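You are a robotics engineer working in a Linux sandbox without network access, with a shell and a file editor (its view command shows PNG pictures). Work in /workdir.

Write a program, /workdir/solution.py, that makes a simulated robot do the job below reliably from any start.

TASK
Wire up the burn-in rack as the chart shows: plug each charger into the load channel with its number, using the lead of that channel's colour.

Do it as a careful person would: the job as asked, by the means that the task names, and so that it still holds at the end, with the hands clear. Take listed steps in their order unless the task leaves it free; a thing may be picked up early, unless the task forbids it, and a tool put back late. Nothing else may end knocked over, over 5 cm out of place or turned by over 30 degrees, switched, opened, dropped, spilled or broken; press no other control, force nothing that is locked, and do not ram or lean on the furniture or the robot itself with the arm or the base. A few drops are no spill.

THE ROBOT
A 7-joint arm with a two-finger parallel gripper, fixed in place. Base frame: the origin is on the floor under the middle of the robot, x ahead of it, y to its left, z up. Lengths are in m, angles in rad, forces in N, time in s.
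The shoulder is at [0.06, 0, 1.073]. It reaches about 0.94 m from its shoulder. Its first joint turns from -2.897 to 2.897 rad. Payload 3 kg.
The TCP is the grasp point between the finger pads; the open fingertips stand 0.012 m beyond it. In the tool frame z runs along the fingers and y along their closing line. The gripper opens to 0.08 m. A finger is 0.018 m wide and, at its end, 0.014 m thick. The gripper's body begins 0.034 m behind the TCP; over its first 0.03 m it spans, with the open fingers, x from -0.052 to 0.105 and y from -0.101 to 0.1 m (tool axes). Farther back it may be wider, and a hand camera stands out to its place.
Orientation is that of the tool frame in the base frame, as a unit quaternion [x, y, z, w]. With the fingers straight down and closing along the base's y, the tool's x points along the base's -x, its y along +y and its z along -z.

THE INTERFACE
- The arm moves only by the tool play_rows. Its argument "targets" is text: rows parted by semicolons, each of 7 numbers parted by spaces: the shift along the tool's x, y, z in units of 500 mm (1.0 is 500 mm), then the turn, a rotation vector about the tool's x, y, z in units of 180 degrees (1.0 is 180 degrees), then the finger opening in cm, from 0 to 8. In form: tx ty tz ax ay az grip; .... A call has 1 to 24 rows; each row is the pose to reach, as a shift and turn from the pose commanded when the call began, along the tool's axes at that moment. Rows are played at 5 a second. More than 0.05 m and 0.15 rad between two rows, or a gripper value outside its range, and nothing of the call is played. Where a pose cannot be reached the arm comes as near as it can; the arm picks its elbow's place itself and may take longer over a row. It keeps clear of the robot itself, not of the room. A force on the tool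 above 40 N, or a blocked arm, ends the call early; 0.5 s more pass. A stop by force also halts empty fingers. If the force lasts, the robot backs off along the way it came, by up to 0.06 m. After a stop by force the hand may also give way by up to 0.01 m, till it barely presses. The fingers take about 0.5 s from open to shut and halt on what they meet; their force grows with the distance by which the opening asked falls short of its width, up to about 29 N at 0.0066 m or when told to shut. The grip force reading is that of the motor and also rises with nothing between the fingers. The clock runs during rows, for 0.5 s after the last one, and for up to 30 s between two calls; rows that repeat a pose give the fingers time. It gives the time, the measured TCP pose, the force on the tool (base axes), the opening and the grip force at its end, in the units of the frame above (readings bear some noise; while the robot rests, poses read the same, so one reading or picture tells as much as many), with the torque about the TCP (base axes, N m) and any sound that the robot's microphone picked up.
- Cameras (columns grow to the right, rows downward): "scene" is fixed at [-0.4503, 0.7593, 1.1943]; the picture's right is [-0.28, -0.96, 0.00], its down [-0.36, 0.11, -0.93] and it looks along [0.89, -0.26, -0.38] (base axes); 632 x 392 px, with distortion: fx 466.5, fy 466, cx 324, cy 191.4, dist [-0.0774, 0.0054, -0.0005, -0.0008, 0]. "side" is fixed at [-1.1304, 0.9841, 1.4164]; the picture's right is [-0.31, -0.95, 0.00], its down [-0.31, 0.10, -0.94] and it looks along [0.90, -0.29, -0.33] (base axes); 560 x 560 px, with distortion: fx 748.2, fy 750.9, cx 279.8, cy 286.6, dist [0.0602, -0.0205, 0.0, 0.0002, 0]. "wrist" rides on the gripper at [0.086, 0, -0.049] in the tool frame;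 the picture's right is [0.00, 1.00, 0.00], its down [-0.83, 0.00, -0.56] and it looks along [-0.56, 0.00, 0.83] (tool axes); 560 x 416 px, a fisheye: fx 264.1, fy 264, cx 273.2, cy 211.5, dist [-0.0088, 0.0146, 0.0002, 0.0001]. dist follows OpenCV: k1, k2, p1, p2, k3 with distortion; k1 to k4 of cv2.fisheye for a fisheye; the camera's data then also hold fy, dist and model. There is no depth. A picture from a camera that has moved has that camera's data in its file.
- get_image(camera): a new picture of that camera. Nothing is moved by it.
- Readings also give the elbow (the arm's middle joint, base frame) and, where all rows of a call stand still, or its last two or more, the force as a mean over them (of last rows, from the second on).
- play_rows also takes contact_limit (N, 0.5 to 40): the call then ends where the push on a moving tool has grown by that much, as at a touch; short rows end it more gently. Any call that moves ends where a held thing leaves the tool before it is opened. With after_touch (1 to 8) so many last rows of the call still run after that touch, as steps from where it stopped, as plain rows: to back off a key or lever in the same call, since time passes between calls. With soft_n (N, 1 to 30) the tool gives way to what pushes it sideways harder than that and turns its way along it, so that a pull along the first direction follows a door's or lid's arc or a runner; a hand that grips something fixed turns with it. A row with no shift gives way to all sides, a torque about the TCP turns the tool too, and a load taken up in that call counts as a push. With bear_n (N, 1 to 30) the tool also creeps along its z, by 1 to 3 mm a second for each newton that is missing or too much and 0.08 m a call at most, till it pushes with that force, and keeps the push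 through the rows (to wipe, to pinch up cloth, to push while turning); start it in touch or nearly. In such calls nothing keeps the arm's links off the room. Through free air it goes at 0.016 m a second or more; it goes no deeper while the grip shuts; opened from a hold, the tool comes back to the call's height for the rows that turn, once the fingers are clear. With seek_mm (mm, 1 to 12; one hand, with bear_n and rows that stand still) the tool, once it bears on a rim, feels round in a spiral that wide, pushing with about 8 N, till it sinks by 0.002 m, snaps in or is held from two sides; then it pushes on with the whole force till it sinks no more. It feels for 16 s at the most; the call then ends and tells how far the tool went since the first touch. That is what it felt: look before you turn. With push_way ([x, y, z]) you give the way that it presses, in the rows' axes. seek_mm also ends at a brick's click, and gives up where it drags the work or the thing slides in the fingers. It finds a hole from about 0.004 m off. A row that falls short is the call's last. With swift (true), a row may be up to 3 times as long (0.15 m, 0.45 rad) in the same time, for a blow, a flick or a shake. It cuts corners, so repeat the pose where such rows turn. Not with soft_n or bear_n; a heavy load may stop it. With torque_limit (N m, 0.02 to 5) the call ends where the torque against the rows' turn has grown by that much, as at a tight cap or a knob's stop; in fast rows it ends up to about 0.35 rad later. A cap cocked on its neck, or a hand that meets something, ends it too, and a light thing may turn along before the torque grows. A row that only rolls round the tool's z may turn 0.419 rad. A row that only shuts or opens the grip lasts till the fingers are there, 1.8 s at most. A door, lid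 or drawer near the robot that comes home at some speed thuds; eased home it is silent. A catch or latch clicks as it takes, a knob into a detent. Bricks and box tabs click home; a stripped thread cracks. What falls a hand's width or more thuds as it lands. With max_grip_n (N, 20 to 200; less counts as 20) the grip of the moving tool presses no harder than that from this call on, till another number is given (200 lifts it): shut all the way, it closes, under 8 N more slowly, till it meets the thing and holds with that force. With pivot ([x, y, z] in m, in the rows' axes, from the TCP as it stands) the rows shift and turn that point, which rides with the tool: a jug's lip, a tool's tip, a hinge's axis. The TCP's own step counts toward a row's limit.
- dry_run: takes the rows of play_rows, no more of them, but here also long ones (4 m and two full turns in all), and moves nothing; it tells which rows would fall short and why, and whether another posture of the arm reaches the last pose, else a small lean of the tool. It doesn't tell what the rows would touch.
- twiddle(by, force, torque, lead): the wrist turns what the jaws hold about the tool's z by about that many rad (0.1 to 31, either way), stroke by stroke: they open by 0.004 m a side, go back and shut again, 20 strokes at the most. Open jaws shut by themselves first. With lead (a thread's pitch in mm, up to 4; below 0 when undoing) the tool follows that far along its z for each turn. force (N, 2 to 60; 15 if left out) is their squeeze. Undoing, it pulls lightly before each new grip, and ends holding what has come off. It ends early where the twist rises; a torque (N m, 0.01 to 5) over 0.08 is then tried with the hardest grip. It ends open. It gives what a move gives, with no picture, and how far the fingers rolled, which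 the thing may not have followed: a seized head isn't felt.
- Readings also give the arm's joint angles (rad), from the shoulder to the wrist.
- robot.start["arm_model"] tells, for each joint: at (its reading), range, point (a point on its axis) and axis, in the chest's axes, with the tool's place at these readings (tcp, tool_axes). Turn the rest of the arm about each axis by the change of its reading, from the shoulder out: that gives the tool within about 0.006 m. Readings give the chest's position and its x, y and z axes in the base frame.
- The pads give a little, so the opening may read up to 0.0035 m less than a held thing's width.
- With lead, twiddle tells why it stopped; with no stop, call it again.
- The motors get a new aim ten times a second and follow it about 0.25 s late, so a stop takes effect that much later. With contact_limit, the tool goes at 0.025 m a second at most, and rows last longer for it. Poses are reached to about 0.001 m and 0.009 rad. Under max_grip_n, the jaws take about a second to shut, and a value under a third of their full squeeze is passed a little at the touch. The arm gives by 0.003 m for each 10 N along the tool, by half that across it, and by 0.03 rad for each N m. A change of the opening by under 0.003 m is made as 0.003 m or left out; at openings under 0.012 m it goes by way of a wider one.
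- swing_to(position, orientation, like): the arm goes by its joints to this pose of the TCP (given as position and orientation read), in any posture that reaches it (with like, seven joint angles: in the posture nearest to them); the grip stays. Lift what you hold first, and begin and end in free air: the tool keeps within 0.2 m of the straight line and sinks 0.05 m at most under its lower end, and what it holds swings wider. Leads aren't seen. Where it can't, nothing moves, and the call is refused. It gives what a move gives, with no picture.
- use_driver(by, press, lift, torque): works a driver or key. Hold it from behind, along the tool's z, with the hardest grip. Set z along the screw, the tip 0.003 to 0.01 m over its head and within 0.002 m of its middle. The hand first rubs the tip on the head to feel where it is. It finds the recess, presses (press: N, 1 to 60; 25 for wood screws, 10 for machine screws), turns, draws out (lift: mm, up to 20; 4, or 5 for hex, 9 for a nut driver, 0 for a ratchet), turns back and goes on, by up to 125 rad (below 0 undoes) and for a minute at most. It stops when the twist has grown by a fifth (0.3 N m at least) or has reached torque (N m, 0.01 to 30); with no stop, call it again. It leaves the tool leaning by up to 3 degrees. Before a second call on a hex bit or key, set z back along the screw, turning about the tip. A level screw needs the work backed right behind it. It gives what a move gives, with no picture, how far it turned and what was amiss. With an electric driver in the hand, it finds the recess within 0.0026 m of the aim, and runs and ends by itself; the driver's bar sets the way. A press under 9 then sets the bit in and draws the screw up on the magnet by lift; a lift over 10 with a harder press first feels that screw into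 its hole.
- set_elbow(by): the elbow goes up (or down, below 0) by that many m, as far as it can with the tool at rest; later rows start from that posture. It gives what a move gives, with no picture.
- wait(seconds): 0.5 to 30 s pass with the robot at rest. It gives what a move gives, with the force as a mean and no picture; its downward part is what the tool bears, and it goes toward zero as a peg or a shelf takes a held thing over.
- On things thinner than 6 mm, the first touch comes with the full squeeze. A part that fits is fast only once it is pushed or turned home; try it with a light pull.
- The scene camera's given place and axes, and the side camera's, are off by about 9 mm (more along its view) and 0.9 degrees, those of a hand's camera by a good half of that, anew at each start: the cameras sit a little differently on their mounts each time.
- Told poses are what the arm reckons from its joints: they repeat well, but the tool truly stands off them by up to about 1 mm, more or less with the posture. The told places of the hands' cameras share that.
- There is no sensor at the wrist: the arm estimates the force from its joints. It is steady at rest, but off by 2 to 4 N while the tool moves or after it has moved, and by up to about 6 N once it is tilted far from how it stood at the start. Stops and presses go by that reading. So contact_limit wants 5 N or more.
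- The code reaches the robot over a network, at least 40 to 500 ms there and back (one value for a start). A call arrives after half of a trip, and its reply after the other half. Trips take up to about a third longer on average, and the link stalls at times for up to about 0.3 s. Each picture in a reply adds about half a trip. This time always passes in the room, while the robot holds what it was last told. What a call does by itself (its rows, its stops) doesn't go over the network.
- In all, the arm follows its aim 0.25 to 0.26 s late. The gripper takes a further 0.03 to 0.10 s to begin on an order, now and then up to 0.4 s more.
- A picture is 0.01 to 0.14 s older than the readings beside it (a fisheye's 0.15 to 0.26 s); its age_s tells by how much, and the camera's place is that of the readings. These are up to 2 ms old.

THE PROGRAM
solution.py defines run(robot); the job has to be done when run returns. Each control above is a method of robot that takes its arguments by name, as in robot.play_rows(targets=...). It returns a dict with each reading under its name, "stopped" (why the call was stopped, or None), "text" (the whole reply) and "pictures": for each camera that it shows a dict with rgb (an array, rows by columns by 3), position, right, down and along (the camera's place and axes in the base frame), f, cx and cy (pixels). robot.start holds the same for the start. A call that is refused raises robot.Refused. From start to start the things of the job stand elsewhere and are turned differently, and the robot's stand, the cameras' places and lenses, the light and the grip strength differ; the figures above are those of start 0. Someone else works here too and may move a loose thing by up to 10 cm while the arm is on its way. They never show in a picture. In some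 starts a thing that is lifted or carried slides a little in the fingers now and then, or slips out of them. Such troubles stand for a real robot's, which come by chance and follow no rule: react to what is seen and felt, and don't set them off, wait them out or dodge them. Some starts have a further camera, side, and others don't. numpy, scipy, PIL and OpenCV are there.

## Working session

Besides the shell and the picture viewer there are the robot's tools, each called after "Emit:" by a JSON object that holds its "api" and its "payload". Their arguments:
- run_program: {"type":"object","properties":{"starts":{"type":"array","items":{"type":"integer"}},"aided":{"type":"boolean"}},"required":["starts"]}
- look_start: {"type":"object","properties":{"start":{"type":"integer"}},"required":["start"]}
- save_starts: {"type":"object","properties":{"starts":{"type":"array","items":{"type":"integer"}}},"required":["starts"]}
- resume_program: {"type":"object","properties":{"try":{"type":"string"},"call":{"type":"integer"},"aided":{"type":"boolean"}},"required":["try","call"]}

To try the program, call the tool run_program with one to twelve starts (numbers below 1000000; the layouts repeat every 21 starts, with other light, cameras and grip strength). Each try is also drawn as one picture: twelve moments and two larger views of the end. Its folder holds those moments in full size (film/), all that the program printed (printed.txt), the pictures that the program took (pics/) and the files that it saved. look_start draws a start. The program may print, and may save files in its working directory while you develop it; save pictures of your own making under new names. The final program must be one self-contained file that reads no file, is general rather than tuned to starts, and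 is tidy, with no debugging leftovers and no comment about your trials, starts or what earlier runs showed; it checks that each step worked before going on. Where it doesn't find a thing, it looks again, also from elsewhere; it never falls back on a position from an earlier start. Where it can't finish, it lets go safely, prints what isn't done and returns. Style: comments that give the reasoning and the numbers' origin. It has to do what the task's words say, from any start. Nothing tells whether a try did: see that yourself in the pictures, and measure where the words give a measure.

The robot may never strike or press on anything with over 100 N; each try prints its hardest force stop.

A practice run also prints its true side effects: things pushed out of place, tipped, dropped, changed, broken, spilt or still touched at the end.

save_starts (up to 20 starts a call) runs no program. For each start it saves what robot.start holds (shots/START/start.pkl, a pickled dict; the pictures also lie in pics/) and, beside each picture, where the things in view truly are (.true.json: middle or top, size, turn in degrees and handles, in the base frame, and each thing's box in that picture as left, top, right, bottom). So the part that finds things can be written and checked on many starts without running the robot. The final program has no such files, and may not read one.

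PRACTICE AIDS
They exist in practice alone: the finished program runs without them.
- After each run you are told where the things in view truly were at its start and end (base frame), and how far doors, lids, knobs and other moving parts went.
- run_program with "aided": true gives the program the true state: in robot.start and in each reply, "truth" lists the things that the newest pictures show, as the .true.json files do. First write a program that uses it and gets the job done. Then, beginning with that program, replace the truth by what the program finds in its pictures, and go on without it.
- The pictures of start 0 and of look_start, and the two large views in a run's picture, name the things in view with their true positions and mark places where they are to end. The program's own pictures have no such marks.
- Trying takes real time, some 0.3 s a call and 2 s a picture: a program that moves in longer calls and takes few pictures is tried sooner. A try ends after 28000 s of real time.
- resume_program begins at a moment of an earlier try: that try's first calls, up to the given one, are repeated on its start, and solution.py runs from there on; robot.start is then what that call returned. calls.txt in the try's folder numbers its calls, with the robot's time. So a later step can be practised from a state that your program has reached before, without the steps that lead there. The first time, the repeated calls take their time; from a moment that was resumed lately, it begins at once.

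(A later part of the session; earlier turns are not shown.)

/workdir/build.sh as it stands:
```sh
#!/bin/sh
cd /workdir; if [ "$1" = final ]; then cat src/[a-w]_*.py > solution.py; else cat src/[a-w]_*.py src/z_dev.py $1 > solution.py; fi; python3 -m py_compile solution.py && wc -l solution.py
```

```bash
cd /workdir && cat src/f_grip.py src/g_push.py src/z_dev.py
```

```text
# ---------------------------------------------------------------- choosing a grip

# The fingers' sizes are from the robot's data, the cord's from the pictures.
FINGER_HALF, FINGER_THICK, FINGER_TIP = 0.009, 0.014, 0.012
CORD_THICK = 0.0036
# The last joint is planned to stay this far from its ends.
WRIST_MARGIN = 0.12
# Beyond 0.5 the hand camera would come down on the table.
TILTS = np.arange(0, 0.51, 0.1)
# The upright of the rack with the chart on it.
UPRIGHT = np.array([(-0.3, 0.15, 0), (0.3, 0.35, 0.36)])


def hand_outline(opening):
    """Points on the underside of the hand, in the tool frame. The robot's data give one box round it all,
    but near the fingers the hand is slimmer than that."""
    palm = [(x, y, z) for x, z in ((-0.018, -0.035), (0.018, -0.035), (-0.03, -0.05), (0.03, -0.05))
            for y in np.linspace(-0.101, 0.101, 21)]
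    bulge = [(-0.052, y, -0.04) for y in np.linspace(-0.04, 0.04, 5)]
    camera = [(x, y, z) for x, z in ((0.075, -0.045), (0.095, -0.048), (0.105, -0.058)) for y in (-0.025, 0, 0.025)]
    fingers = [(x, side * (opening / 2 + y), z) for x in (-0.01, 0.01) for side in (-1, 1)
               for y, z in ((0, FINGER_TIP), (FINGER_THICK, FINGER_TIP), (0.017, -0.01), (0.034, -0.03))]
    return np.array(palm + bulge + camera + fingers)


def under_fingers(at, heading, inner, outer):
    """A point for each square millimetre under both fingers, from inner to outer off the middle."""
    side = np.arange(inner, outer, 0.001)
    along, across = np.meshgrid(np.linspace(-0.01, 0.01, 21), np.r_[side, -side])
    return at + along[..., None] * level(heading) + across[..., None] * level(heading + np.pi / 2)


class Grip:
    """Where the hand shuts: over a point of the table, with the fingertips at the height floor."""

    def __init__(self, over, heading, tilt, opening, floor, cost):
        tips = FINGER_TIP * np.cos(tilt) + FINGER_HALF * abs(np.sin(tilt))
        self.at = over * (1, 1, 0) - level(heading) * FINGER_TIP * np.sin(tilt) + UP * (floor + tips)
        self.heading, self.tilt, self.opening, self.floor, self.cost = heading, tilt, opening, floor, cost

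    def station(self, rise=0.0):
        """Place, heading and tilt of the hand, this far above the grip."""
        return self.at + UP * rise, self.heading, self.tilt


def plug_grips(sheet, plug):
    """Grips on a plug's body for which the fingers find room. 3 mm behind the middle is best: the
    fingers then stay off the face even if the plug slides back in them."""
    clutter, width = sheet.clutter(plug), np.ptp(plug.section[:, 0]) + 0.0008
    slides, yaws, gaps = (-0.003, 0, -0.006, 0.003), (0, -0.18, 0.18, -0.36, 0.36), (0.006, 0.0025)
    for slide, yaw, gap in itertools.product(slides, yaws, gaps):
        # Jaws that are set askew turn the plug into line as they shut.
        over, heading = plug.at + slide * level(plug.heading), plug.heading + yaw
        opening = width / np.cos(yaw) + 2 * FINGER_HALF * abs(np.tan(yaw)) + 2 * gap
        below = sheet.lookup(clutter, under_fingers(over, heading, width / 2, opening / 2 + FINGER_THICK + 0.001), 0)
        if (below == LUMP).sum() > 8:  # a few square millimetres are the picture's noise
            continue
        # Over a cord the fingertips stop just above it, which still leaves them half of the plug's height.
        cords = (below == CORD).sum() > 8
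        floor = max(CORD_THICK + 0.0002 if cords else 0.001, plug.at[2] - HEIGHT[plug.kind] / 2)
        cost = abs(slide + 0.003) * 100 + abs(yaw) * 3 + 0.5 * (gap < 0.004) + 0.5 * cords
        for tilt in TILTS:
            yield Grip(over, heading, tilt, opening, floor, cost)


def cord_grips(sheet, channel, points, ends, opening=0.012):
    """Grips at these points of a cord, where nothing lies under the fingers and no other lead between
    them; the nearer to one of the ends, the better."""
    clutter = sheet.clutter()
    for over, heading in points:
        below = sheet.lookup(clutter, under_fingers(over, heading, opening / 2 - 0.0015,
                                                    opening / 2 + FINGER_THICK + 0.001), 0)
        middle, between = (sheet.lookup(sheet.owners, under_fingers(over, heading, 0, half), BARE)
                           for half in (0.002, opening / 2))
        strangers = (between != channel) & (between < BARE)
        if (below > 0).sum() < 12 and (middle == channel).mean() > 0.5 and strangers.sum() < 25:
            cost = 17 * min(np.linalg.norm((over - end)[:2]) for end in ends)
            for tilt in TILTS:
                yield Grip(over, heading, tilt, opening, 0.0004, cost)


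def lead_grips(sheet, channel):
    """Grips on any part of a lead. Held by a plug, all of it hangs straight; held by its cord, it hangs
    double; both strands at once are the last resort."""
    plugs, points = best_pair(sheet.fits(channel)).values(), sheet.cord_points(channel)
    ends = [plug.at for plug in plugs] or [sheet.eye]
    groups = [(1 - plug.kind, plug_grips(sheet, plug)) for plug in plugs]
    groups += [(extra, cord_grips(sheet, channel, points, ends, opening))
               for extra, opening in ((3, 0.012), (7, 0.028), (8, 0.05))]
    for extra, grips in groups:
        for grip in grips:
            grip.cost += extra
            yield grip


# ---------------------------------------------------------------- pushing a plug home

# A plug's middle is this far before the face when its tip is 4 mm off, and when it is home.
POISED, HOME = 0.028, 0.016


def standing_out(view, mouth, heading, channel, kind):
    """How far short of HOME a plug shows in a picture from above: its body is the box of one colour
    that stands out from its surround. Infinite if there is no such box before the mouth."""
    cell, way = 0.0005, level(heading)
    across, along = np.meshgrid(np.arange(-26, 27) * cell, np.arange(-109.5, 10) * cell)
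    top = mouth + UP * HEIGHT[kind] / 2
    features = chroma(view.sample(top + along[..., None] * way + across[..., None] * np.cross(way, UP))[0])
    lane, middle = abs(across) < WIDTH[kind] / 2 - 0.001, abs(along + 0.018) < 0.009
    # Another cord may lie over the plug, so only the likeliest third of the cells give its colour.
    core = features[lane & middle]
    own = np.median(core[np.argsort(-likeness(core, LABEL_RGB[channel]))[:len(core) // 3]], 0)
    # Shade dims a plug toward the face: the stronger its tint, the less its brightness counts.
    spread = np.array([0.12, 0.12, 0.25]) + np.array([0.25, 0.25, 0.4]) * np.linalg.norm(own[:2])
    match = np.exp(-0.5 * (((features - own) / spread) ** 2).sum(-1))
    if match[middle & lane].mean() - match[middle & (abs(across) > WIDTH[kind] / 2 + 0.002)].mean() < 0.2:
        return np.inf
    # The next channel's cord often lies across the plug, and then tells nothing either way.
    match = np.maximum(match, np.minimum(likeness(features, LABEL_RGB[(channel + 1) % 8]), 0.5))
    # From behind, the lit part of the rear face shows too, and makes the body look longer.
    sight = top - way * (HOME + BODY_HALF) - view.at
    length = 2 * BODY_HALF + 0.8 * HEIGHT[kind] * max(sight @ way / -sight[2], 0)

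    # The sleeve is 6 mm wide, so the rear edge shows beside it alone; those narrow strips count double.
    shoulders = 2 * (lane & (abs(across) > 0.0032))

    def edge(at, strips):
        return (match * strips * np.sign(at - along) * (abs(at - along) < 0.003)).sum()

    return max(np.arange(-6, 21) * cell,
               key=lambda out: edge(BODY_HALF - HOME - out, lane) - edge(BODY_HALF - HOME - out - length, shoulders))


class Push:
    """Ways to get the held plug into the port before it. Made while the plug is still clear of it."""

    # A plug takes about 14 N; the robot's estimate is off by up to 6 N, and the fingers hold over 30 N.
    FORCE = 24
    # What the push grows by per metre of commanded travel: the give of the arm, its wrist and the pads together.
    STIFFNESS = 2900.0

    def __init__(self, arm, mouth, heading):
        self.arm, self.mouth, self.heading, self.way = arm, mouth, heading, level(heading)
        self.free, self.heard, self.start = arm.force @ self.way, len(arm.sounds), arm.at

    @property
    def home(self):
        """Whether the last thing heard since the plug was poised is a snap."""
        return self.arm.sounds[self.heard:][-1:] == ["snap"]

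    @property
    def bearing(self):
        """The options of play_rows that keep up the push."""
        return {"bear_n": self.FORCE, "push_way": list(self.way @ self.arm.axes)}

    def ease(self):
        """Take off the push but for 7 N; any pull would draw the plug out again. A stop at a touch eases
        it by itself, which the reading shows only a moment later."""
        self.arm.shift(np.zeros(3))
        excess = self.free - self.arm.force @ self.way - 7
        if excess > 0:
            self.arm.shift(-self.way * excess / self.STIFFNESS, hold=1)

    def straight(self, distance):
        """The rows go 7 mm beyond home, for the arm gives way by that much."""
        self.arm.shift(self.way * (distance + 0.007), rows=22, hold=2, contact_limit=self.FORCE)

    def seek(self, radius):
        """Feel round for the hole. True if the metal is then at least half-way in."""
        arm = self.arm
        self.ease()
        arm.shift(-self.way * 0.003, hold=1)
        arm.shift(np.zeros(3), hold=5, seek_mm=radius, **self.bearing)
        deep = (arm.at - self.start) @ self.way > POISED - HOME - METAL / 2
        return self.home or (deep and "held from two sides" in arm.reading["text"])

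    def rock(self):
        """A plug that sits askew in the fingers sticks short of home: tip it up and down under the
        push, about the mouth. The hand never leans toward the rack."""
        arm, at, tilt = self.arm, self.arm.at, self.arm.tilt
        for pitch in (0.06, -0.06, 0.13, -0.13, 0.2, 0.0):
            turn = Rotation.from_rotvec(np.cross(self.way, UP) * pitch)
            station = self.mouth + turn.apply(at - self.mouth), self.heading, tilt + pitch
            if not self.home and tilt + pitch > -0.04 and arm.stretch(*station) < FULL_STRETCH:
                arm.move(station, hold=4, **self.bearing)




import pickle, builtins, time
LOG = open('log.txt', 'w')
def fmt(x):
    if isinstance(x, np.ndarray): return np.round(x, 4).tolist()
    if isinstance(x, (float, np.floating)): return round(float(x), 4)
    if isinstance(x, np.integer): return int(x)
    if isinstance(x, Plug): return 'P(%s %s %s h%.2f p%.2f r%.2f m%.2f)' % (COLOURS[x.channel], KINDS[x.kind], fmt(x.at), x.heading, x.pitch, x.roll, x.misfit)
    if isinstance(x, Grip): return 'G(%s h%.2f t%.2f o%.4f f%.4f c%.2f)' % (fmt(x.at), x.heading, x.tilt, x.opening, x.floor, x.cost)
    if isinstance(x, (Sheet, View)): return 'S'
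    if isinstance(x, (tuple, list)): return [fmt(y) for y in x]
    if isinstance(x, dict): return {str(fmt(k)): fmt(v) for k, v in x.items()}
    if hasattr(x, '__next__') or callable(x): return '-'
    return x
RACK = [None]; DEPTH = [0]; ARM = [None]; COUNT = [0]; TRUTH = [None]; CALLS = [0]
def log(*a):
    builtins.print('  ' * DEPTH[0], *[fmt(x) for x in a], file=LOG, flush=True)
def look(self):
    r = self.listen(self.robot.get_image(camera="wrist")); CALLS[0] += 1
    view = View(r["pictures"]["wrist"], self.width, self.mount).place(self.frame, self.mount)
    self.precise = view.tool_pose(); ARM[0] = self
    pic = dict(view.picture); pic['rgb'] = None
    pic['rgb'] = cv2.imencode('.png', view.rgb)[1]
    pickle.dump(dict(picture=pic, width=self.width, frame=(*self.frame.origin, self.frame.yaw), chargers=tuple(RACK[0].values[10:14]) if RACK[0] else (0,0.1,0,np.pi/2), mount=self.mount, truth=r.get('truth'), at=self.at, time=self.reading['time']), open('w%03d.pkl' % COUNT[0], 'wb'))
    view.index = COUNT[0]; TRUTH[0] = r.get('truth'); log('look w%03d' % COUNT[0], self.at, 't', self.reading['time'])
    COUNT[0] += 1
    return view
Arm.look = look
SKIP = ('time','position','orientation','wrist_force','mean force','ft_torque','grip_width','finger_force','joint angles','elbow','chest position','chest axes',"joints allow a turn about the tool's z of")
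_play = Arm.play
def play(self, poses, **o):
    r = _play(self, poses, **o); CALLS[0] += 1
    ex = [l[:170] for l in self.reading['text'].split('\n') if l.split(':')[0] not in SKIP]
    log('#%d' % CALLS[0], 't%.0f' % self.reading['time'], len(poses), 'at', (self.at * 1000).round(1), 'miss %.1f' % (1000 * np.linalg.norm(self.at - poses[-1][0])), 'h%.2f t%.2f q7 %.2f' % (self.heading, self.tilt, self.reading['joint angles'][6]), 'F', self.force.round(1), 'w', self.width, {k: v for k, v in o.items() if k != 'push_way'} or '', 'Q', np.round(self.reading['joint angles'][:6], 2), *ex)
    return r
Arm.play = play
EVENTS = []
_note = Arm.note
def note(self, r):
    import inspect as I
    _note(self, r)
    if I.stack()[1].function == 'swing': CALLS[0] += 1; EVENTS.append('swing'); log('SWING', self.at, np.round(r['joint angles'], 2), r['stopped'], r['text'][-200:].replace('\n', ' | '))
Arm.note = note
_pinit = Push.__init__
def pinit(self, arm, mouth, heading):
    if getattr(arm, 'truthful', None) is None: arm.truthful = 'truth' in arm.robot.start
    if arm.truthful:
        arm.shift(np.zeros(3)); arm.look(); log('POISED', COUNT[0] - 1, JOB[0].offset, JOB[0].level_tilt)
    _pinit(self, arm, mouth, heading)
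Push.__init__ = pinit
_fe = Rack.fit_edges
def fe(self, views, spread):
    r = _fe(self, views, spread); log('edges', np.median(r[0]) if len(r[0]) else 9, len(r[1]), (r[0] < 0.6).sum(), 'bank', self.values[14:] - (0, 0, 0, np.pi / 2)); return r
Rack.fit_edges = fe
JOB = [None]; _jinit = Job.__init__
def jinit(self, *a): JOB[0] = self; _jinit(self, *a)
Job.__init__ = jinit
def traced(cls, name, result=True):
    f = getattr(cls, name)
    def g(self, *a, **k):
        log('>', name, *[x for x in a if not isinstance(x, dict)], k or ''); DEPTH[0] += 1
        try: r = f(self, *a, **k)
        except Trouble as t:
            DEPTH[0] -= 1
            if not hasattr(t, 'told'): t.told = 1; log('! TROUBLE', name, t); EVENTS.append('[#%d %s: %s]' % (CALLS[0], name, t))
            raise
        if name in 'drag move_aside rehang lay_anew press unplug'.split(): EVENTS.append(name)
        DEPTH[0] -= 1
        if r is not None and result: log('<', name, r)
        if name == 'take' and TRUTH[0]:
            for t in TRUTH[0]:
                if t['name'] == '%s %s plug' % (COLOURS[r.channel], KINDS[r.kind]):
                    log('  TRUE err', ((r.at - self.arm.frame.into(t['centre'])) @ r.axes.T * 1000).round(1), 'pitch', r.pitch, np.radians(90 - t['tilt']), 'offset', self.offset)
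        return r
    setattr(cls, name, g)
for n in 'free_landing free_spot free_lane scan look_for shut_on take seize choose gap press drag put_down push_home plug_flat plug_barrel move_aside let_go inspect rehang lay_anew lay_out unplug wire'.split():
    if hasattr(Job, n): traced(Job, n)
_survey = survey
def survey(arm):
    RACK[0] = _survey(arm); log('rack', RACK[0].values); return RACK[0]
_run = run
def run(robot):
    t = time.time()
    try: _run(robot)
    finally: builtins.print('sim %.0f real %.0f cpu %.0f' % (ARM[0].reading['time'], time.time() - t, time.process_time()), *EVENTS)
```

```bash
cd /workdir && sed -n 1,280p src/h_job.py
```

```text
# ---------------------------------------------------------------- the job

# At TRAVEL_H the fingertips pass over the wired cords; at HANG_H a whole lead hangs clear of the table.
TRAVEL_H, HOVER_H, HANG_H = 0.14, 0.085, 0.36
# What the opening may read on a flat plug, a barrel plug (flat-on to edge-on) and a cord; the pads give 0.9 mm.
HELD_WIDTH, CORD_WIDTH = ((0.0145, 0.0160), (0.0090, 0.0155)), (0.0007, 0.0040)
# HOME lies 1 mm short of a plug's stop, and a pinched cord holds a plug 1.5 mm or more off it.
HOME_GAP = 0.0004
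# A step wires one lead or moves one aside; this allows for five more tries of each.
MOST_STEPS = 60


def in_loop(at, channel):
    """Whether a plug there would be hemmed in by this channel's cord, which ends as a loop 0.045 to
    either side of its socket and 0.085 out from the bank; the rest is room for the fingers."""
    return -0.075 < at[0] - CHANNEL_U[channel] < 0.06 and at[1] > -0.105


def nearest(sheets, at):
    """The sheet that was taken most nearly from above a point."""
    return min(sheets, key=lambda sheet: abs(sheet.eye[0] - at[0]))


class Job:
    """Which plugs are home, how often each lead has failed, and the steps that get the rest done."""

    def __init__(self, arm, rack):
        self.arm, self.rack = arm, rack
        self.seated = np.zeros((8, 2), bool)
        self.setbacks, self.socket_tries = np.zeros((2, 8), int)
        self.reasons = {}
        self.sheets, self.seized = [], []
        # The held plug: its middle in the tool frame, and the hand's tilt that makes it level.
        self.offset, self.level_tilt = np.zeros(3), 0.0

    # -------- places

    def mouth(self, channel, kind):
        """The middle of the port or socket, and the heading into it."""
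        face, height = (self.rack.chargers, PORT_H) if kind == FLAT else (self.rack.bank, SOCKET_H)
        return face.out((CHANNEL_U[channel], 0, height)), face.yaw - np.pi / 2

    def port_stretch(self, channel, kind, tilt):
        """The arm's stretch with a plug held home at this tilt."""
        mouth, heading = self.mouth(channel, kind)
        return self.arm.stretch(mouth - level(heading) * HOME + UP * 0.01, heading, tilt)

    def hand_fits(self, grip):
        """Whether the hand keeps 4 mm off the rack and the seated barrel plugs. All of these stand on
        the table, so the way straight down is then clear as well."""
        points = grip.at + hand_outline(grip.opening) @ tool_axes(grip.heading, grip.tilt).T
        barrels = [((u - 0.006, -0.045, 0), (u + 0.006, 0, 0.037)) for u in CHANNEL_U[self.seated[:, BARREL]]]
        boxes = np.array([*FIXTURES, UPRIGHT, *barrels])[:, :, None]
        return np.maximum(boxes[:, 0] - points, points - boxes[:, 1]).max(-1).min() > 0.004

    def best_grip(self, grips, to_insert=None):
        """The cheapest grip that the arm can take, and can also bring to the port of the plug to_insert."""
        arm, options = self.arm, []
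        for grip in grips:
            tilt = grip.tilt - (to_insert.pitch if to_insert else 0)
            grip.heading = arm.unwound(grip.at, grip.heading)
            low, high = arm.heading_range(grip.at, WRIST_MARGIN)
            stretch = max(arm.stretch(*grip.station()),
                          self.port_stretch(to_insert.channel, to_insert.kind, tilt) if to_insert else 0)
            if low < grip.heading < high and stretch < FULL_STRETCH:
                # A little tilt keeps the palm off the rack; much of it leaves less of the pads on a plug.
                grip.cost += 2 * abs(tilt - 0.1) + 40 * max(stretch - EASY_STRETCH, 0)
                options.append(grip)
        return next((grip for grip in sorted(options, key=lambda grip: grip.cost) if self.hand_fits(grip)), None)

    def crowding(self, channel, patches, lifted=True):
        """How crowded these patches of the table were at the last scan. The lead's own cord doesn't
        count, nor do its plugs if it is lifted whole."""
        maps = {sheet: sheet.clutter() for sheet in self.sheets}
        costs = []
        for patch in patches:
            sheet = nearest(self.sheets, patch.reshape(-1, 3).mean(0))
            below, own = sheet.lookup(maps[sheet], patch, 0), sheet.lookup(sheet.owners, patch, BARE) == channel
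            costs.append(30 * ((below == LUMP) & ~(own & lifted)).mean() + 8 * ((below == CORD) & ~own).mean())
        return np.array(costs)

    def free_spot(self, plug):
        """A place near the plug where it can lie, pointing at the rack, with room for the fingers."""
        spots = plane(plug.at[0] + np.arange(-0.12, 0.121, 0.01), np.arange(-0.17, -0.055, 0.01), 0.005).reshape(-1, 3)
        spots = spots[(np.linalg.norm(spots - plug.at, axis=1) > 0.04) & (abs(spots[:, 0]) < 0.42)]
        room = plane(np.arange(-0.028, 0.028, 0.001), np.arange(-0.024, 0.024, 0.001), 0)
        costs = [10 * np.linalg.norm(spot - plug.at) + 5 * any(in_loop(spot + 0.02 * AHEAD, k) for k in range(8))
                 + 100 * max(self.arm.stretch(spot + UP * 0.01, 0.0, 0.3) - EASY_STRETCH, 0) for spot in spots]
        return spots[(costs + self.crowding(plug.channel, (spot + room for spot in spots), lifted=False)).argmin()]

    def free_lane(self, channel):
        """The middle of the clearest lane for a lead, between the wired loops and the table's edge."""
        middles = plane(np.arange(-0.18, 0.181, 0.02), (-0.13, -0.16), 0).reshape(-1, 3)
        room = plane(np.arange(-0.05, 0.05, 0.002), np.arange(-0.03, 0.03, 0.002), 0)
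        costs = sum(self.crowding(channel, (middle + (u, 0, 0) + room for middle in middles)) for u in (-0.12, 0, 0.12))
        return middles[(costs + abs(middles[:, 0])).argmin()]

    def free_landing(self, channel):
        """Where a hanging lead's barrel plug is best set down, and what speaks against it. The plug falls over
        away from its charger, 0.25 m off: its heading is about 3.45 in line with the channel, and a shift to
        the side adds its angle. The wrist has to be able to follow. After a setback the choice differs."""
        arm, shifts = self.arm, np.arange(-0.1, 0.061, 0.01)
        spots = plane(CHANNEL_U[channel] + shifts, -0.177, 0)
        room = plane(np.arange(-0.03, 0.042, 0.001), np.arange(-0.035, 0.035, 0.001), 0)
        costs = 6 * abs(shifts + 0.02 - 0.05 * np.sin(2 * self.setbacks[channel]))
        for i, spot in enumerate(spots):
            heading = arm.unwound(spot, 3.45 + 4 * shifts[i])
            costs[i] += 3 * abs(heading - np.clip(heading, *arm.heading_range(spot, 0.5)))
        costs += self.crowding(channel, (spot + room for spot in spots))
        return spots[costs.argmin()], costs.min()

    # -------- looking

    def travel(self, at, heading=0.0, tilt=0.0):
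        """Go up, across and down, so as not to sweep through cords."""
        arm = self.arm
        height = max(TRAVEL_H, min(arm.at[2], at[2]))
        stations = [(arm.at * (1, 1, 0) + UP * height, arm.heading, arm.tilt)] if arm.at[2] < height - 0.01 else []
        stations += [(at * (1, 1, 0) + UP * height, heading, tilt)] if at[2] < height else []
        if not arm.move(*stations, (at, heading, tilt), hold=2):
            raise Trouble("the hand was stopped on its way")

    def sheet_from(self, station, middle, reach):
        self.travel(*station)
        return Sheet(self.arm.look(), middle, reach)

    def loose(self, channel):
        """The kinds of this lead's plugs that aren't home."""
        return tuple(kind for kind in (FLAT, BARREL) if not self.seated[channel, kind])

    def scan(self):
        """Look over the whole table. Gives the loose plugs, by choice from the views most nearly above them."""
        places = np.array([-0.33, -0.11, 0.11, 0.33]) * (1 if self.arm.at[0] < 0 else -1)
        # After a setback the places differ, so that a misleading view isn't repeated.
        places = places + 0.03 * np.sin(2 * self.setbacks.sum())
        self.arm.grip, found = 0.03, {}
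        self.sheets = [self.sheet_from(self.arm.within_reach((u, -0.12, 0.17), 0.0, 0.0), np.array([u, 0]), (0.18, 0.3))
                       for u in places]
        for channel in np.flatnonzero(~self.seated.all(1)):
            costs = {plug: plug.misfit + 0.3 * abs(plug.at[0] - sheet.eye[0])
                     for sheet in self.sheets for plug in sheet.fits(channel, self.loose(channel))}
            found.update({(channel, kind): plug for kind, plug in best_pair(costs, costs.get).items()})
        return found

    def pick_out(self, sheet, channel, kind):
        """The plug on a close view, or None. A barrel plug on edge is as wide as a flat one, and the lead's
        other end may not be in view to tell them apart: so the kind that is expected has an allowance."""
        fits = sheet.fits(channel, self.loose(channel))
        return best_pair(fits, lambda plug: plug.misfit - 0.04 * (plug.kind == kind)).get(kind)

    def look_for(self, channel, kind, near):
        """A view from beside the place; with the one from above it also shows the plug's height."""
        for side in (1, -1):
            u = near[0] - side * np.copysign(0.07, near[0]) * (-1) ** self.setbacks[channel]
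            station = self.arm.within_reach((u, min(near[1] + 0.06, -0.06), 0.15), 0.0, 0.0)
            sheet = self.sheet_from(station, near, 0.15)
            plug = self.pick_out(sheet, channel, kind)
            if plug:
                return sheet, plug
        raise Trouble("its %s plug isn't in sight" % KINDS[kind])

    def look_down(self, grip):
        """A sheet from right above a grip, with the fingers far enough apart to show what is to be gripped."""
        self.arm.grip = 0.03
        return self.sheet_from(grip.station(HOVER_H - grip.at[2]), grip.at, 0.13)

    def look_at_ports(self, u):
        """From here the camera looks straight down on the sockets, and past the open fingers at the ports."""
        arm = self.arm
        at, heading, tilt = arm.within_reach((u, 0.07, 0.16), 0.0, 0.0)
        if arm.at[2] < TRAVEL_H:  # the cord may have looped up round the fingers: leave it straight upward
            self.travel(arm.at * (1, 1, 0) + UP * 0.21, heading, arm.tilt)
            self.travel(*arm.within_reach(at + UP * 0.04, heading, tilt))
        arm.grip = 0.08
        self.travel(at, heading, tilt)
        view = arm.look()
        self.rack.follow(view)
        return view

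    def gap(self, view, channel, kind):
        return standing_out(view, *self.mouth(channel, kind), channel, kind)

    # -------- handling

    def carry(self, *stations, **options):
        """Move, and check that the hand got there and hasn't shut on nothing."""
        if not self.arm.move(*stations, **options) or self.arm.width < CORD_WIDTH[0]:
            raise Trouble("the hand was stopped, or lost what it held")
        if np.linalg.norm(self.arm.at - stations[-1][0]) > 0.015:
            raise Trouble("the arm fell short")

    def settle(self, *stations):
        """The last station is played twice, which brings the error from 1 mm to 0.3 mm."""
        self.carry(*stations, step=0.02, hold=2)
        self.carry(stations[-1], hold=2)

    def lower(self, station):
        """Go down to a station, the last 14 mm (more than a plug is high) gently. False at an obstacle that is
        thicker than a cord. The estimate of the force can jump in free air, so a stop gets a second try."""
        arm, (at, heading, tilt) = self.arm, station
        for _ in range(2):
            self.carry((at + UP * 0.014, heading, tilt), step=0.03, hold=1)
            free = arm.force[2]
            arm.move(station, step=0.002, hold=1, contact_limit=12)
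            arrived = np.linalg.norm(arm.at - at) < CORD_THICK
            if arm.force[2] - free > 5:  # the arm gives 0.3 mm per newton along the tool
                arm.shift(UP * (arm.force[2] - free - 2) * 0.0003)
            if arrived:
                break
        return arrived

    def shut(self, widths):
        """Shut the fingers; their opening tells whether they have the right thing."""
        if not self.arm.shift(np.zeros(3), hold=2, grip=0.0) or not widths[0] < self.arm.width < widths[1]:
            raise Trouble("the fingers shut to %.4f m" % self.arm.width)

    def shut_on(self, grip, widths):
        """Go down to a grip and shut the fingers."""
        self.arm.grip = grip.opening
        if not self.lower(grip.station()):
            raise Trouble("the fingers didn't get down")
        self.shut(widths)

    def note_hold(self, at, pitch=0.0):
        """Note where the plug that lay there sits in the fingers; sideways, they have centred it."""
        self.offset, self.level_tilt = (at - self.arm.at) @ self.arm.axes * (1, 0, 1), self.arm.tilt - pitch

    def release(self, room=0.011):
        """Open no wider than need be, for the neighbours' sake, and leave upward."""
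        self.arm.shift(np.zeros(3), hold=2, grip=min(self.arm.width + room, 0.03))
        self.arm.shift(UP * 0.06, rows=3)

    def take(self, channel, kind, near, to_insert=True):
        """Grip a loose plug. A flat one that can't be gripped as it lies is drawn to a better place first."""
        for _ in range(4):
            beside, plug = self.look_for(channel, kind, near)
            grip = self.best_grip(plug_grips(beside, plug), to_insert and plug)
            if grip:
                above = self.look_down(grip)
                now = self.pick_out(above, channel, kind)
                if not now or np.linalg.norm(now.at - plug.at) > 0.008:
                    near = (now or plug).at
                    continue
                plug = fit_plug([beside, above], now)
                grip = self.best_grip(plug_grips(above, plug), to_insert and plug)
            if grip:
                self.shut_on(grip, HELD_WIDTH[kind])
                self.note_hold(plug.at, plug.pitch)
                return plug
            if kind == BARREL:
                break
            near = self.drag(beside, plug)
        raise Trouble("its %s plug can't be gripped" % KINDS[kind])

    def choose(self, grips_on, sheets):
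        """The best of the grips that grips_on finds on these sheets, chosen again from right above it."""
        for closer in (True, False):
            grip = self.best_grip(grip for sheet in sheets for grip in grips_on(sheet))
            if not grip:
                raise Trouble("there is no room to grip its lead")
            sheets = [self.look_down(grip)] if closer else []
        return grip

    def drag(self, sheet, plug):
        """Draw a plug to a free spot by the cord behind it. Gives that spot."""
        def grips_on(seen):
            return cord_grips(seen, plug.channel, seen.trace(plug, 0.11)[4::2], [plug.at])

        grip = self.choose(grips_on, [sheet])
        self.shut_on(grip, CORD_WIDTH)
        spot = self.free_spot(plug)
        goal = spot - AHEAD * np.linalg.norm((plug.at - grip.at)[:2])
        goal[1], goal[2] = max(goal[1], -0.21), grip.at[2]
        self.carry(grip.station(0.015), (goal + UP * 0.015, 0.0, grip.tilt), step=0.012)
        self.lower((goal + UP * CORD_THICK, 0.0, grip.tilt))
        self.release()
        return spot

    def seize(self, channel):
        """Grip a lead by whatever part can be had; by choice not where that was tried before."""
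```

```bash
cd /workdir && sed -n 281,560p src/h_job.py
```

```text
        def grips_on(sheet):
            for grip in lead_grips(sheet, channel):
                grip.cost += 10 * abs(grip.at[0] - sheet.middle[0])
                grip.cost += 4 * sum(np.linalg.norm(grip.at - at) < 0.015 for at in self.seized)
                yield grip

        grip = self.choose(grips_on, self.sheets)
        self.seized.append(grip.at)
        self.shut_on(grip, (CORD_WIDTH[0], grip.opening))
        self.note_hold(self.arm.at * (1, 1, 0) + UP * 0.005)

    def put_down(self, spot, heading):
        """Lay the held plug level on the table, or on a cord that may be there."""
        arm, tilt = self.arm, self.level_tilt
        at = spot * (1, 1, 0) + UP * 0.008 - tool_axes(heading, tilt) @ self.offset
        height = UP * max(arm.at[2], 0.04)
        self.carry((arm.at * (1, 1, 0) + height, arm.heading, arm.tilt), (at * (1, 1, 0) + height, heading, tilt),
                   step=0.015)
        self.lower((at, heading, tilt))
        self.release()

    def hang(self, over, heading):
        """Lift the held lead till it hangs free, and bring it over a point of the table."""
        arm, tilt = self.arm, self.level_tilt
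        self.carry((arm.at + UP * 0.03, arm.heading, arm.tilt),
                   arm.within_reach((arm.at[0], -0.13, HANG_H), 0.0, tilt), step=0.025)
        self.carry(arm.within_reach((over[0], over[1], HANG_H), heading, tilt), step=0.025, hold=3)

    def lay_out(self, channel):
        """Lay the held lead along a free lane, to the left and to the right by turns. Untwisted like
        this, its cord also tips over a flat plug that stood on edge."""
        middle, heading = self.free_lane(channel), np.pi / 2 * (-1) ** self.setbacks[channel]
        self.hang(middle - 0.08 * level(heading), heading)
        at, heading, tilt = self.arm.within_reach(middle + 0.12 * level(heading) + UP * 0.06, heading, self.level_tilt)
        self.carry((at, heading, tilt), step=0.015)
        if self.arm.width < HELD_WIDTH[BARREL][0]:  # a cord that is pressed lower arches up and hooks on a pad
            self.release(0.03)
        else:
            self.put_down(at, heading)

    # -------- plugging

    def seat_grip(self, channel, kind):
        """The grip on a plug that sits in its port: 5 mm behind its middle, in case it isn't quite home."""
        mouth, heading = self.mouth(channel, kind)
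        tilt = next((tilt for tilt in TILTS[1:] if self.port_stretch(channel, kind, tilt) < EASY_STRETCH), TILTS[-1])
        return Grip(mouth - level(heading) * (HOME + 0.005), heading, tilt, WIDTH[kind] + 0.014, mouth[2] - 0.004, 0)

    def brushing(self, channel):
        """The way to a socket, from the poised place. Cords hang down the bank's face and would be pinched
        under the plug's shoulder: the lead's own up to 0.04 left of its charger, the next one's a pitch
        further right. So the plug comes down between the two and brushes the nearer one aside. If it has
        to come again, it sweeps the whole channel, closer to the face and from either side by turns."""
        again = self.socket_tries[channel] % 3
        self.socket_tries[channel] += 1
        if again:
            start, end = np.array([-0.028, 0.024]) * (-1) ** again
            return [(start, -0.015, 0.07), (start, -0.008, 0), (start, 0.001, 0), (end, 0.001, 0)]
        between = np.clip(self.rack.chargers.origin[0] + 0.01, -0.02, 0.024)
        return [(between, -0.015, 0.07), (between, -0.004, 0), (np.copysign(0.016, -between), -0.001, 0)]

    def push_home(self, channel, kind, lead_in):
        """Bring the held plug before its port and push it in. True if it snapped home, and is let go."""
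        arm, (mouth, heading) = self.arm, self.mouth(channel, kind)
        way, tilt = level(heading), self.level_tilt
        poised = (mouth - way * POISED - tool_axes(heading, tilt) @ self.offset, heading, tilt)
        self.settle(*((poised[0] + by, heading, tilt) for by in lead_in), poised)
        push = Push(arm, mouth, heading)
        push.straight(POISED - HOME)
        if not push.home and (push.seek(4) or push.seek(8)):
            push.rock()
        push.ease()
        self.seated[channel, kind] = push.home
        if push.home:
            self.release()
        else:
            self.draw_out()
        return self.seated[channel, kind]

    def draw_out(self):
        """Draw the held plug straight back from its port, and up over the neighbours' cords."""
        arm = self.arm
        self.carry((arm.at - level(arm.heading) * 0.025, arm.heading, arm.tilt), step=0.003)
        self.carry((arm.at - AHEAD * 0.02 + UP * 0.03, 0.0, arm.tilt), step=0.015)

    def grip_seated(self, channel, kind):
        """Grip a plug in its port. If the fingers find none there, it counts as loose again."""
        grip, (mouth, heading) = self.seat_grip(channel, kind), self.mouth(channel, kind)
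        self.arm.grip = grip.opening
        self.travel(*grip.station(0.045))
        try:
            self.shut_on(grip, HELD_WIDTH[kind])
        except Trouble:
            self.seated[channel, kind] = self.arm.width > WIDTH[kind] - 0.003
            self.release()
            raise
        self.note_hold(mouth - level(heading) * HOME)

    def unplug(self, channel, kind):
        self.grip_seated(channel, kind)
        self.seated[channel, kind], heard = False, len(self.arm.sounds)
        self.draw_out()
        del self.arm.sounds[heard:heard + 1]  # this pop calls for no inspection

    def press(self, channel, kind, gap):
        """Push a plug that stands out by this gap the rest of the way."""
        self.grip_seated(channel, kind)
        push = Push(self.arm, *self.mouth(channel, kind))
        push.straight(gap + 0.001)
        push.ease()
        self.release()

    def inspect(self):
        """Look along the rack, two channels at a time. A plug that stands out is pressed home, and one that
        isn't there counts as loose again. A press calls for another round of looks. Cords can make a barrel
        plug seem to stand out, so it has more tolerance than a flat one, and one press instead of two."""
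        self.arm.sounds.clear()
        presses_left, pressed = np.tile((2, 1), (8, 1)), True
        while pressed:
            pressed = False
            for pair in np.arange(8).reshape(4, 2):
                view = self.look_at_ports(CHANNEL_U[pair].mean())
                for channel, kind in itertools.product(pair, (FLAT, BARREL)):
                    gap = self.gap(view, channel, kind)
                    if self.seated[channel, kind] and presses_left[channel, kind] and gap > (1 + kind) * HOME_GAP:
                        presses_left[channel, kind], pressed = presses_left[channel, kind] - 1, True
                        with contextlib.suppress(Trouble):
                            self.press(channel, kind, min(gap, METAL))

    def plug_flat(self, channel):
        """The lead, held by its flat plug, is set down along its channel: the barrel plug lands near the
        table's edge, pointing away from the bank, with the cord over the bank behind it."""
        (u, face, _), tilt = self.mouth(channel, FLAT)[0], self.level_tilt
        landing, _ = self.free_landing(channel)
        self.hang(landing + AHEAD * 0.037, 0.0)
        self.carry((landing + (0, 0.057, 0.26), 0.0, tilt), ((u, face - 0.065, 0.13), 0.0, tilt), step=0.02)
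        if not self.push_home(channel, FLAT, [(0, -0.012, 0)]):
            self.lay_out(channel)
            raise Trouble("its flat plug didn't go in")
        self.plug_barrel(channel, landing)

    def plug_barrel(self, channel, near):
        """The plug is turned round well above the table, so that the cord falls into a loop."""
        arm, plug = self.arm, self.take(channel, BARREL, near)
        above, heading = np.array([CHANNEL_U[channel], -0.06, 0.11]), arm.heading
        self.carry((arm.at + UP * 0.02, heading, arm.tilt), (above - AHEAD * 0.06, heading, self.level_tilt),
                   step=0.025)
        for attempt in range(3):
            self.carry((above, 0.0, self.level_tilt), hold=2)
            self.rack.follow(arm.look())
            if not self.push_home(channel, BARREL, self.brushing(channel)):
                self.carry((above, 0.0, self.level_tilt), step=0.015)
                self.put_down(plug.at + AHEAD * 0.02, heading)
                raise Trouble("its barrel plug didn't go in")
            # A plug snaps 3.5 mm short of home, so it can do so with a cord pinched under it.
            if attempt == 2 or self.gap(self.look_at_ports(above[0]), channel, BARREL) < HOME_GAP * (1 + 2 * attempt):
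                break
            self.unplug(channel, BARREL)

    # -------- the steps, and their order

    def wire(self, channel, near):
        """Both ends of a lead whose flat plug lies near this place."""
        self.take(channel, FLAT, near)
        self.plug_flat(channel)

    def move_aside(self, channel, near):
        """For a flat plug that lies where another lead's cord is going to end up."""
        self.put_down(self.free_spot(self.take(channel, FLAT, near, to_insert=False)), 0.0)

    def rehang(self, channel):
        """For a barrel plug that can't be had where it lies: start the lead again from its flat plug."""
        self.setbacks[channel] += 1
        self.unplug(channel, FLAT)
        self.plug_flat(channel)

    def lay_anew(self, channel):
        """For a flat plug that can't be had where it lies: lift the lead by any part and lay it out."""
        self.setbacks[channel] += 1
        if self.seated[channel, BARREL]:
            self.unplug(channel, BARREL)
        else:
            self.seize(channel)
        self.lay_out(channel)

    def awkwardness(self, plug, plugs):
        """What speaks against taking this flat plug now: cords across its lead, no room to grip it, or none
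        to set its barrel plug down."""
        sheet, crossed = nearest(self.sheets, plug.at), set()
        for end in (plugs.get((plug.channel, kind)) for kind in (FLAT, BARREL)):
            trail = sheet.trace(end, 0.135) if end else []
            owners = [int(sheet.lookup(sheet.owners, at, BARE)) for at, _ in trail]
            crossed |= {owner for owner in owners if owner < BARE and owner != plug.channel}
        grip = self.best_grip(plug_grips(sheet, plug), plug)
        return 12 * len(crossed) + (grip.cost if grip else 6) + 2 * self.free_landing(plug.channel)[1]

    def next_step(self):
        """The next step, its channel and what else it needs. A lead that is begun or was dropped lies
        across the others' way and comes first, unless it keeps failing; each third try starts it anew."""
        plugs = self.scan()
        left = np.flatnonzero(~self.seated.all(1))
        left = left[self.setbacks[left] // 4 == min(self.setbacks[left] // 4)]
        flats = {}
        for channel in left:
            anew, flat, barrel = self.setbacks[channel] % 3 == 2, *(plugs.get((channel, k)) for k in (FLAT, BARREL))
            if self.seated[channel, FLAT]:
                return (self.plug_barrel, channel, barrel.at) if barrel and not anew else (self.rehang, channel)
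            if flat and not anew and not self.seated[channel, BARREL]:
                flats[channel] = flat
            elif self.setbacks[channel]:
                return self.lay_anew, channel
        if not flats:  # the fingers may have hidden the flat plug: look again near the rest of its lead
            points = [at for sheet in self.sheets for at, _ in sheet.cord_points(left[0])]
            return (self.wire, left[0], np.median(points, 0)) if points else (self.lay_anew, left[0])
        costs = {channel: self.awkwardness(plug, plugs) for channel, plug in flats.items()}
        in_way = {k: [other for other in flats if other != k and in_loop(flats[other].at, k)] for k in flats}
        channel = min(flats, key=lambda k: costs[k] + sum(5 + costs[other] for other in in_way[k]))
        if in_way[channel]:
            channel = min(in_way[channel], key=costs.get)
            return self.move_aside, channel, flats[channel].at
        return self.wire, channel, flats[channel].at

    def let_go(self):
        """Open the hand after a step has failed; what it holds in the air is set down first."""
        arm = self.arm
        if arm.grip == 0 and arm.width > CORD_WIDTH[0] and arm.at[2] > 0.06:
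            with contextlib.suppress(Trouble, arm.robot.Refused):
                self.put_down(np.array([np.clip(arm.at[0], -0.3, 0.3), -0.12, 0]), arm.heading)
        self.release()

    def work(self):
        """Take steps till all is wired and inspected. A pop may mean that a plug has been pulled out."""
        for _ in range(MOST_STEPS):
            channel = None
            try:
                self.arm.unwind()
                if self.seated.all() or "pop" in self.arm.sounds:
                    self.inspect()
                if self.seated.all():
                    break
                step, channel, *details = self.next_step()
                step(channel, *details)
            except (Trouble, self.arm.robot.Refused) as trouble:
                if channel is not None:
                    self.setbacks[channel] += 1
                    self.reasons[channel] = trouble
                self.let_go()
        self.arm.move((self.arm.at + UP * 0.05, self.arm.heading, self.arm.tilt), (OVERVIEW, 0.0, 0.0))


def run(robot):
    arm = Arm(robot)
    try:
        job = Job(arm, survey(arm))
    except (Trouble, robot.Refused) as trouble:
        print("Nothing is wired: %s." % trouble)
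        return
    job.work()
    for channel in np.flatnonzero(~job.seated.all(1)):
        print("Channel %d (%s) isn't wired: %s." % (channel + 1, COLOURS[channel],
                                                  job.reasons.get(channel, "no tries were left")))
```

```bash
cd /workdir && ./build.sh final && python3 lint.py; cat lint.py; cat brief.sh; cat fin3.py; ./build.sh; cp -r src src_047
```

```text
1596 solution.py
unused run 1584
unused numpy 18
no docstring: ['box_corners', 'disc', 'run', 'quad', 'posed', 'fills', 'misses', 'at', 'axes', 'tilt', 'width', 'note', 'edge', 'sheet_from', 'gap', 'unplug', 'at', 'misses', 'spread', 'grips_on', 'grips_on']
tight 90 class 
tight 180 def 
import ast,re,collections
s=open('solution.py').read(); L=s.split('\n')
for i,l in enumerate(L):
    if len(l)>120: print('long',i+1,len(l),l.strip()[:70])
    if l!=l.rstrip(): print('space',i+1)
t=ast.parse(s); words=collections.Counter(re.findall(r'\w+',re.sub(r'#.*','',s)))
for n in ast.walk(t):
    name=getattr(n,'name',None) or (n.id if isinstance(n,ast.Name) and isinstance(n.ctx,ast.Store) else n.attr if isinstance(n,ast.Attribute) and isinstance(n.ctx,ast.Store) else n.arg if isinstance(n,ast.arg) else None)
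    if name and words[name]<2: print('unused',name,n.lineno)
for f in ast.walk(t):
    if isinstance(f,ast.FunctionDef):
        st={n.id for n in ast.walk(f) if isinstance(n,ast.Name) and isinstance(n.ctx,ast.Store)}|{a.arg for a in f.args.args}
        ld={n.id for n in ast.walk(f) if isinstance(n,ast.Name) and isinstance(n.ctx,ast.Load)}
        if st-ld-{'_'}: print('local',f.name,st-ld-{'_'})
print('no docstring:',[f.name for f in ast.walk(t) if isinstance(f,(ast.FunctionDef,ast.ClassDef)) and not ast.get_docstring(f) and f.name!='__init__'])
for m in re.finditer(r'\n{4,}',s): print('blank',s[:m.start()].count('\n'))
for m in re.finditer(r'[^\n]\n{1,2}(# -----|def |class )',s): print('tight',s[:m.start()].count('\n')+1,m.group(1))
#!/bin/sh
# brief.sh dir from to : the log without the moves that went as planned
sed -n "${2:-1},${3:-9999}p" $1/log.txt | grep -nE "[<>!] |stopped|heard|SWING" | grep -vE "> (take|look_for|free_|choose|scan|shut_on|gap)|< (scan|free|look_for)|TRUE" | sed -e 's/ Q \[[^]]*\]//' -e 's/stopped in row \([0-9]*\): the force on the tool changed.*/TOUCH\1/' -e 's/the tool went since.*first touch//' | cut -c1-${W:-150}
# fin3.py dirs... : the closing close-ups, rectified
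exec(open('dev.py').read())
def closing(d):
    L=open(d+'/log.txt').read().split('\n'); I=[i for i,l in enumerate(L) if '> inspect' in l]
    if not I: return None,None
    w=[int(m.group(1)) for x in L[I[-1]:] for m in [re.search(r'look w(\d+)',x)] if m][:4]
    V=[loadv(f'{d}/w{k:03d}.pkl') for k in w]; m=V[0].meta
    r=Rack(V[0].frame); r.adopt(np.array([*m['mount'],*m['frame'],*m['chargers'][:4],0,0,0,np.pi/2])); [r.follow(v) for v in V[:3]]
    return V,r
if __name__=='__main__' and len(sys.argv)>1 and sys.argv[0]=='fin3.py':
  ims=[]
  for d in sys.argv[1:]:
    V,r=closing(d); rows=[]
    if not V: continue
    for kind in (0,1):
        row=[]
        for k in range(8):
            v=V[k//2]
            G=plane(np.arange(-0.016,0.016,0.0004)+CHANNEL_U[k],np.arange(0.008,-0.046,-0.0004),0)
            g=(r.chargers.out(G+UP*(PORT_H+0.0045)),r.bank.out(G+UP*(SOCKET_H+0.0055)))[kind]
            im,seen=v.sample(g); im=im[:,:,::-1].copy(); im[~seen]//=3
            for n in (-0.001,-0.029): y=int((0.008-n)/0.0004); im[y,:12]=im[y,-12:]=(255,0,255)
            row.append(im)
        rows.append(np.hstack(row))
    im=np.vstack(rows); cv2.putText(im,d[-8:],(2,12),0,.45,(0,255,255),1); ims.append(im)
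  mont(ims,2,'v/a.png')
1682 solution.py
```

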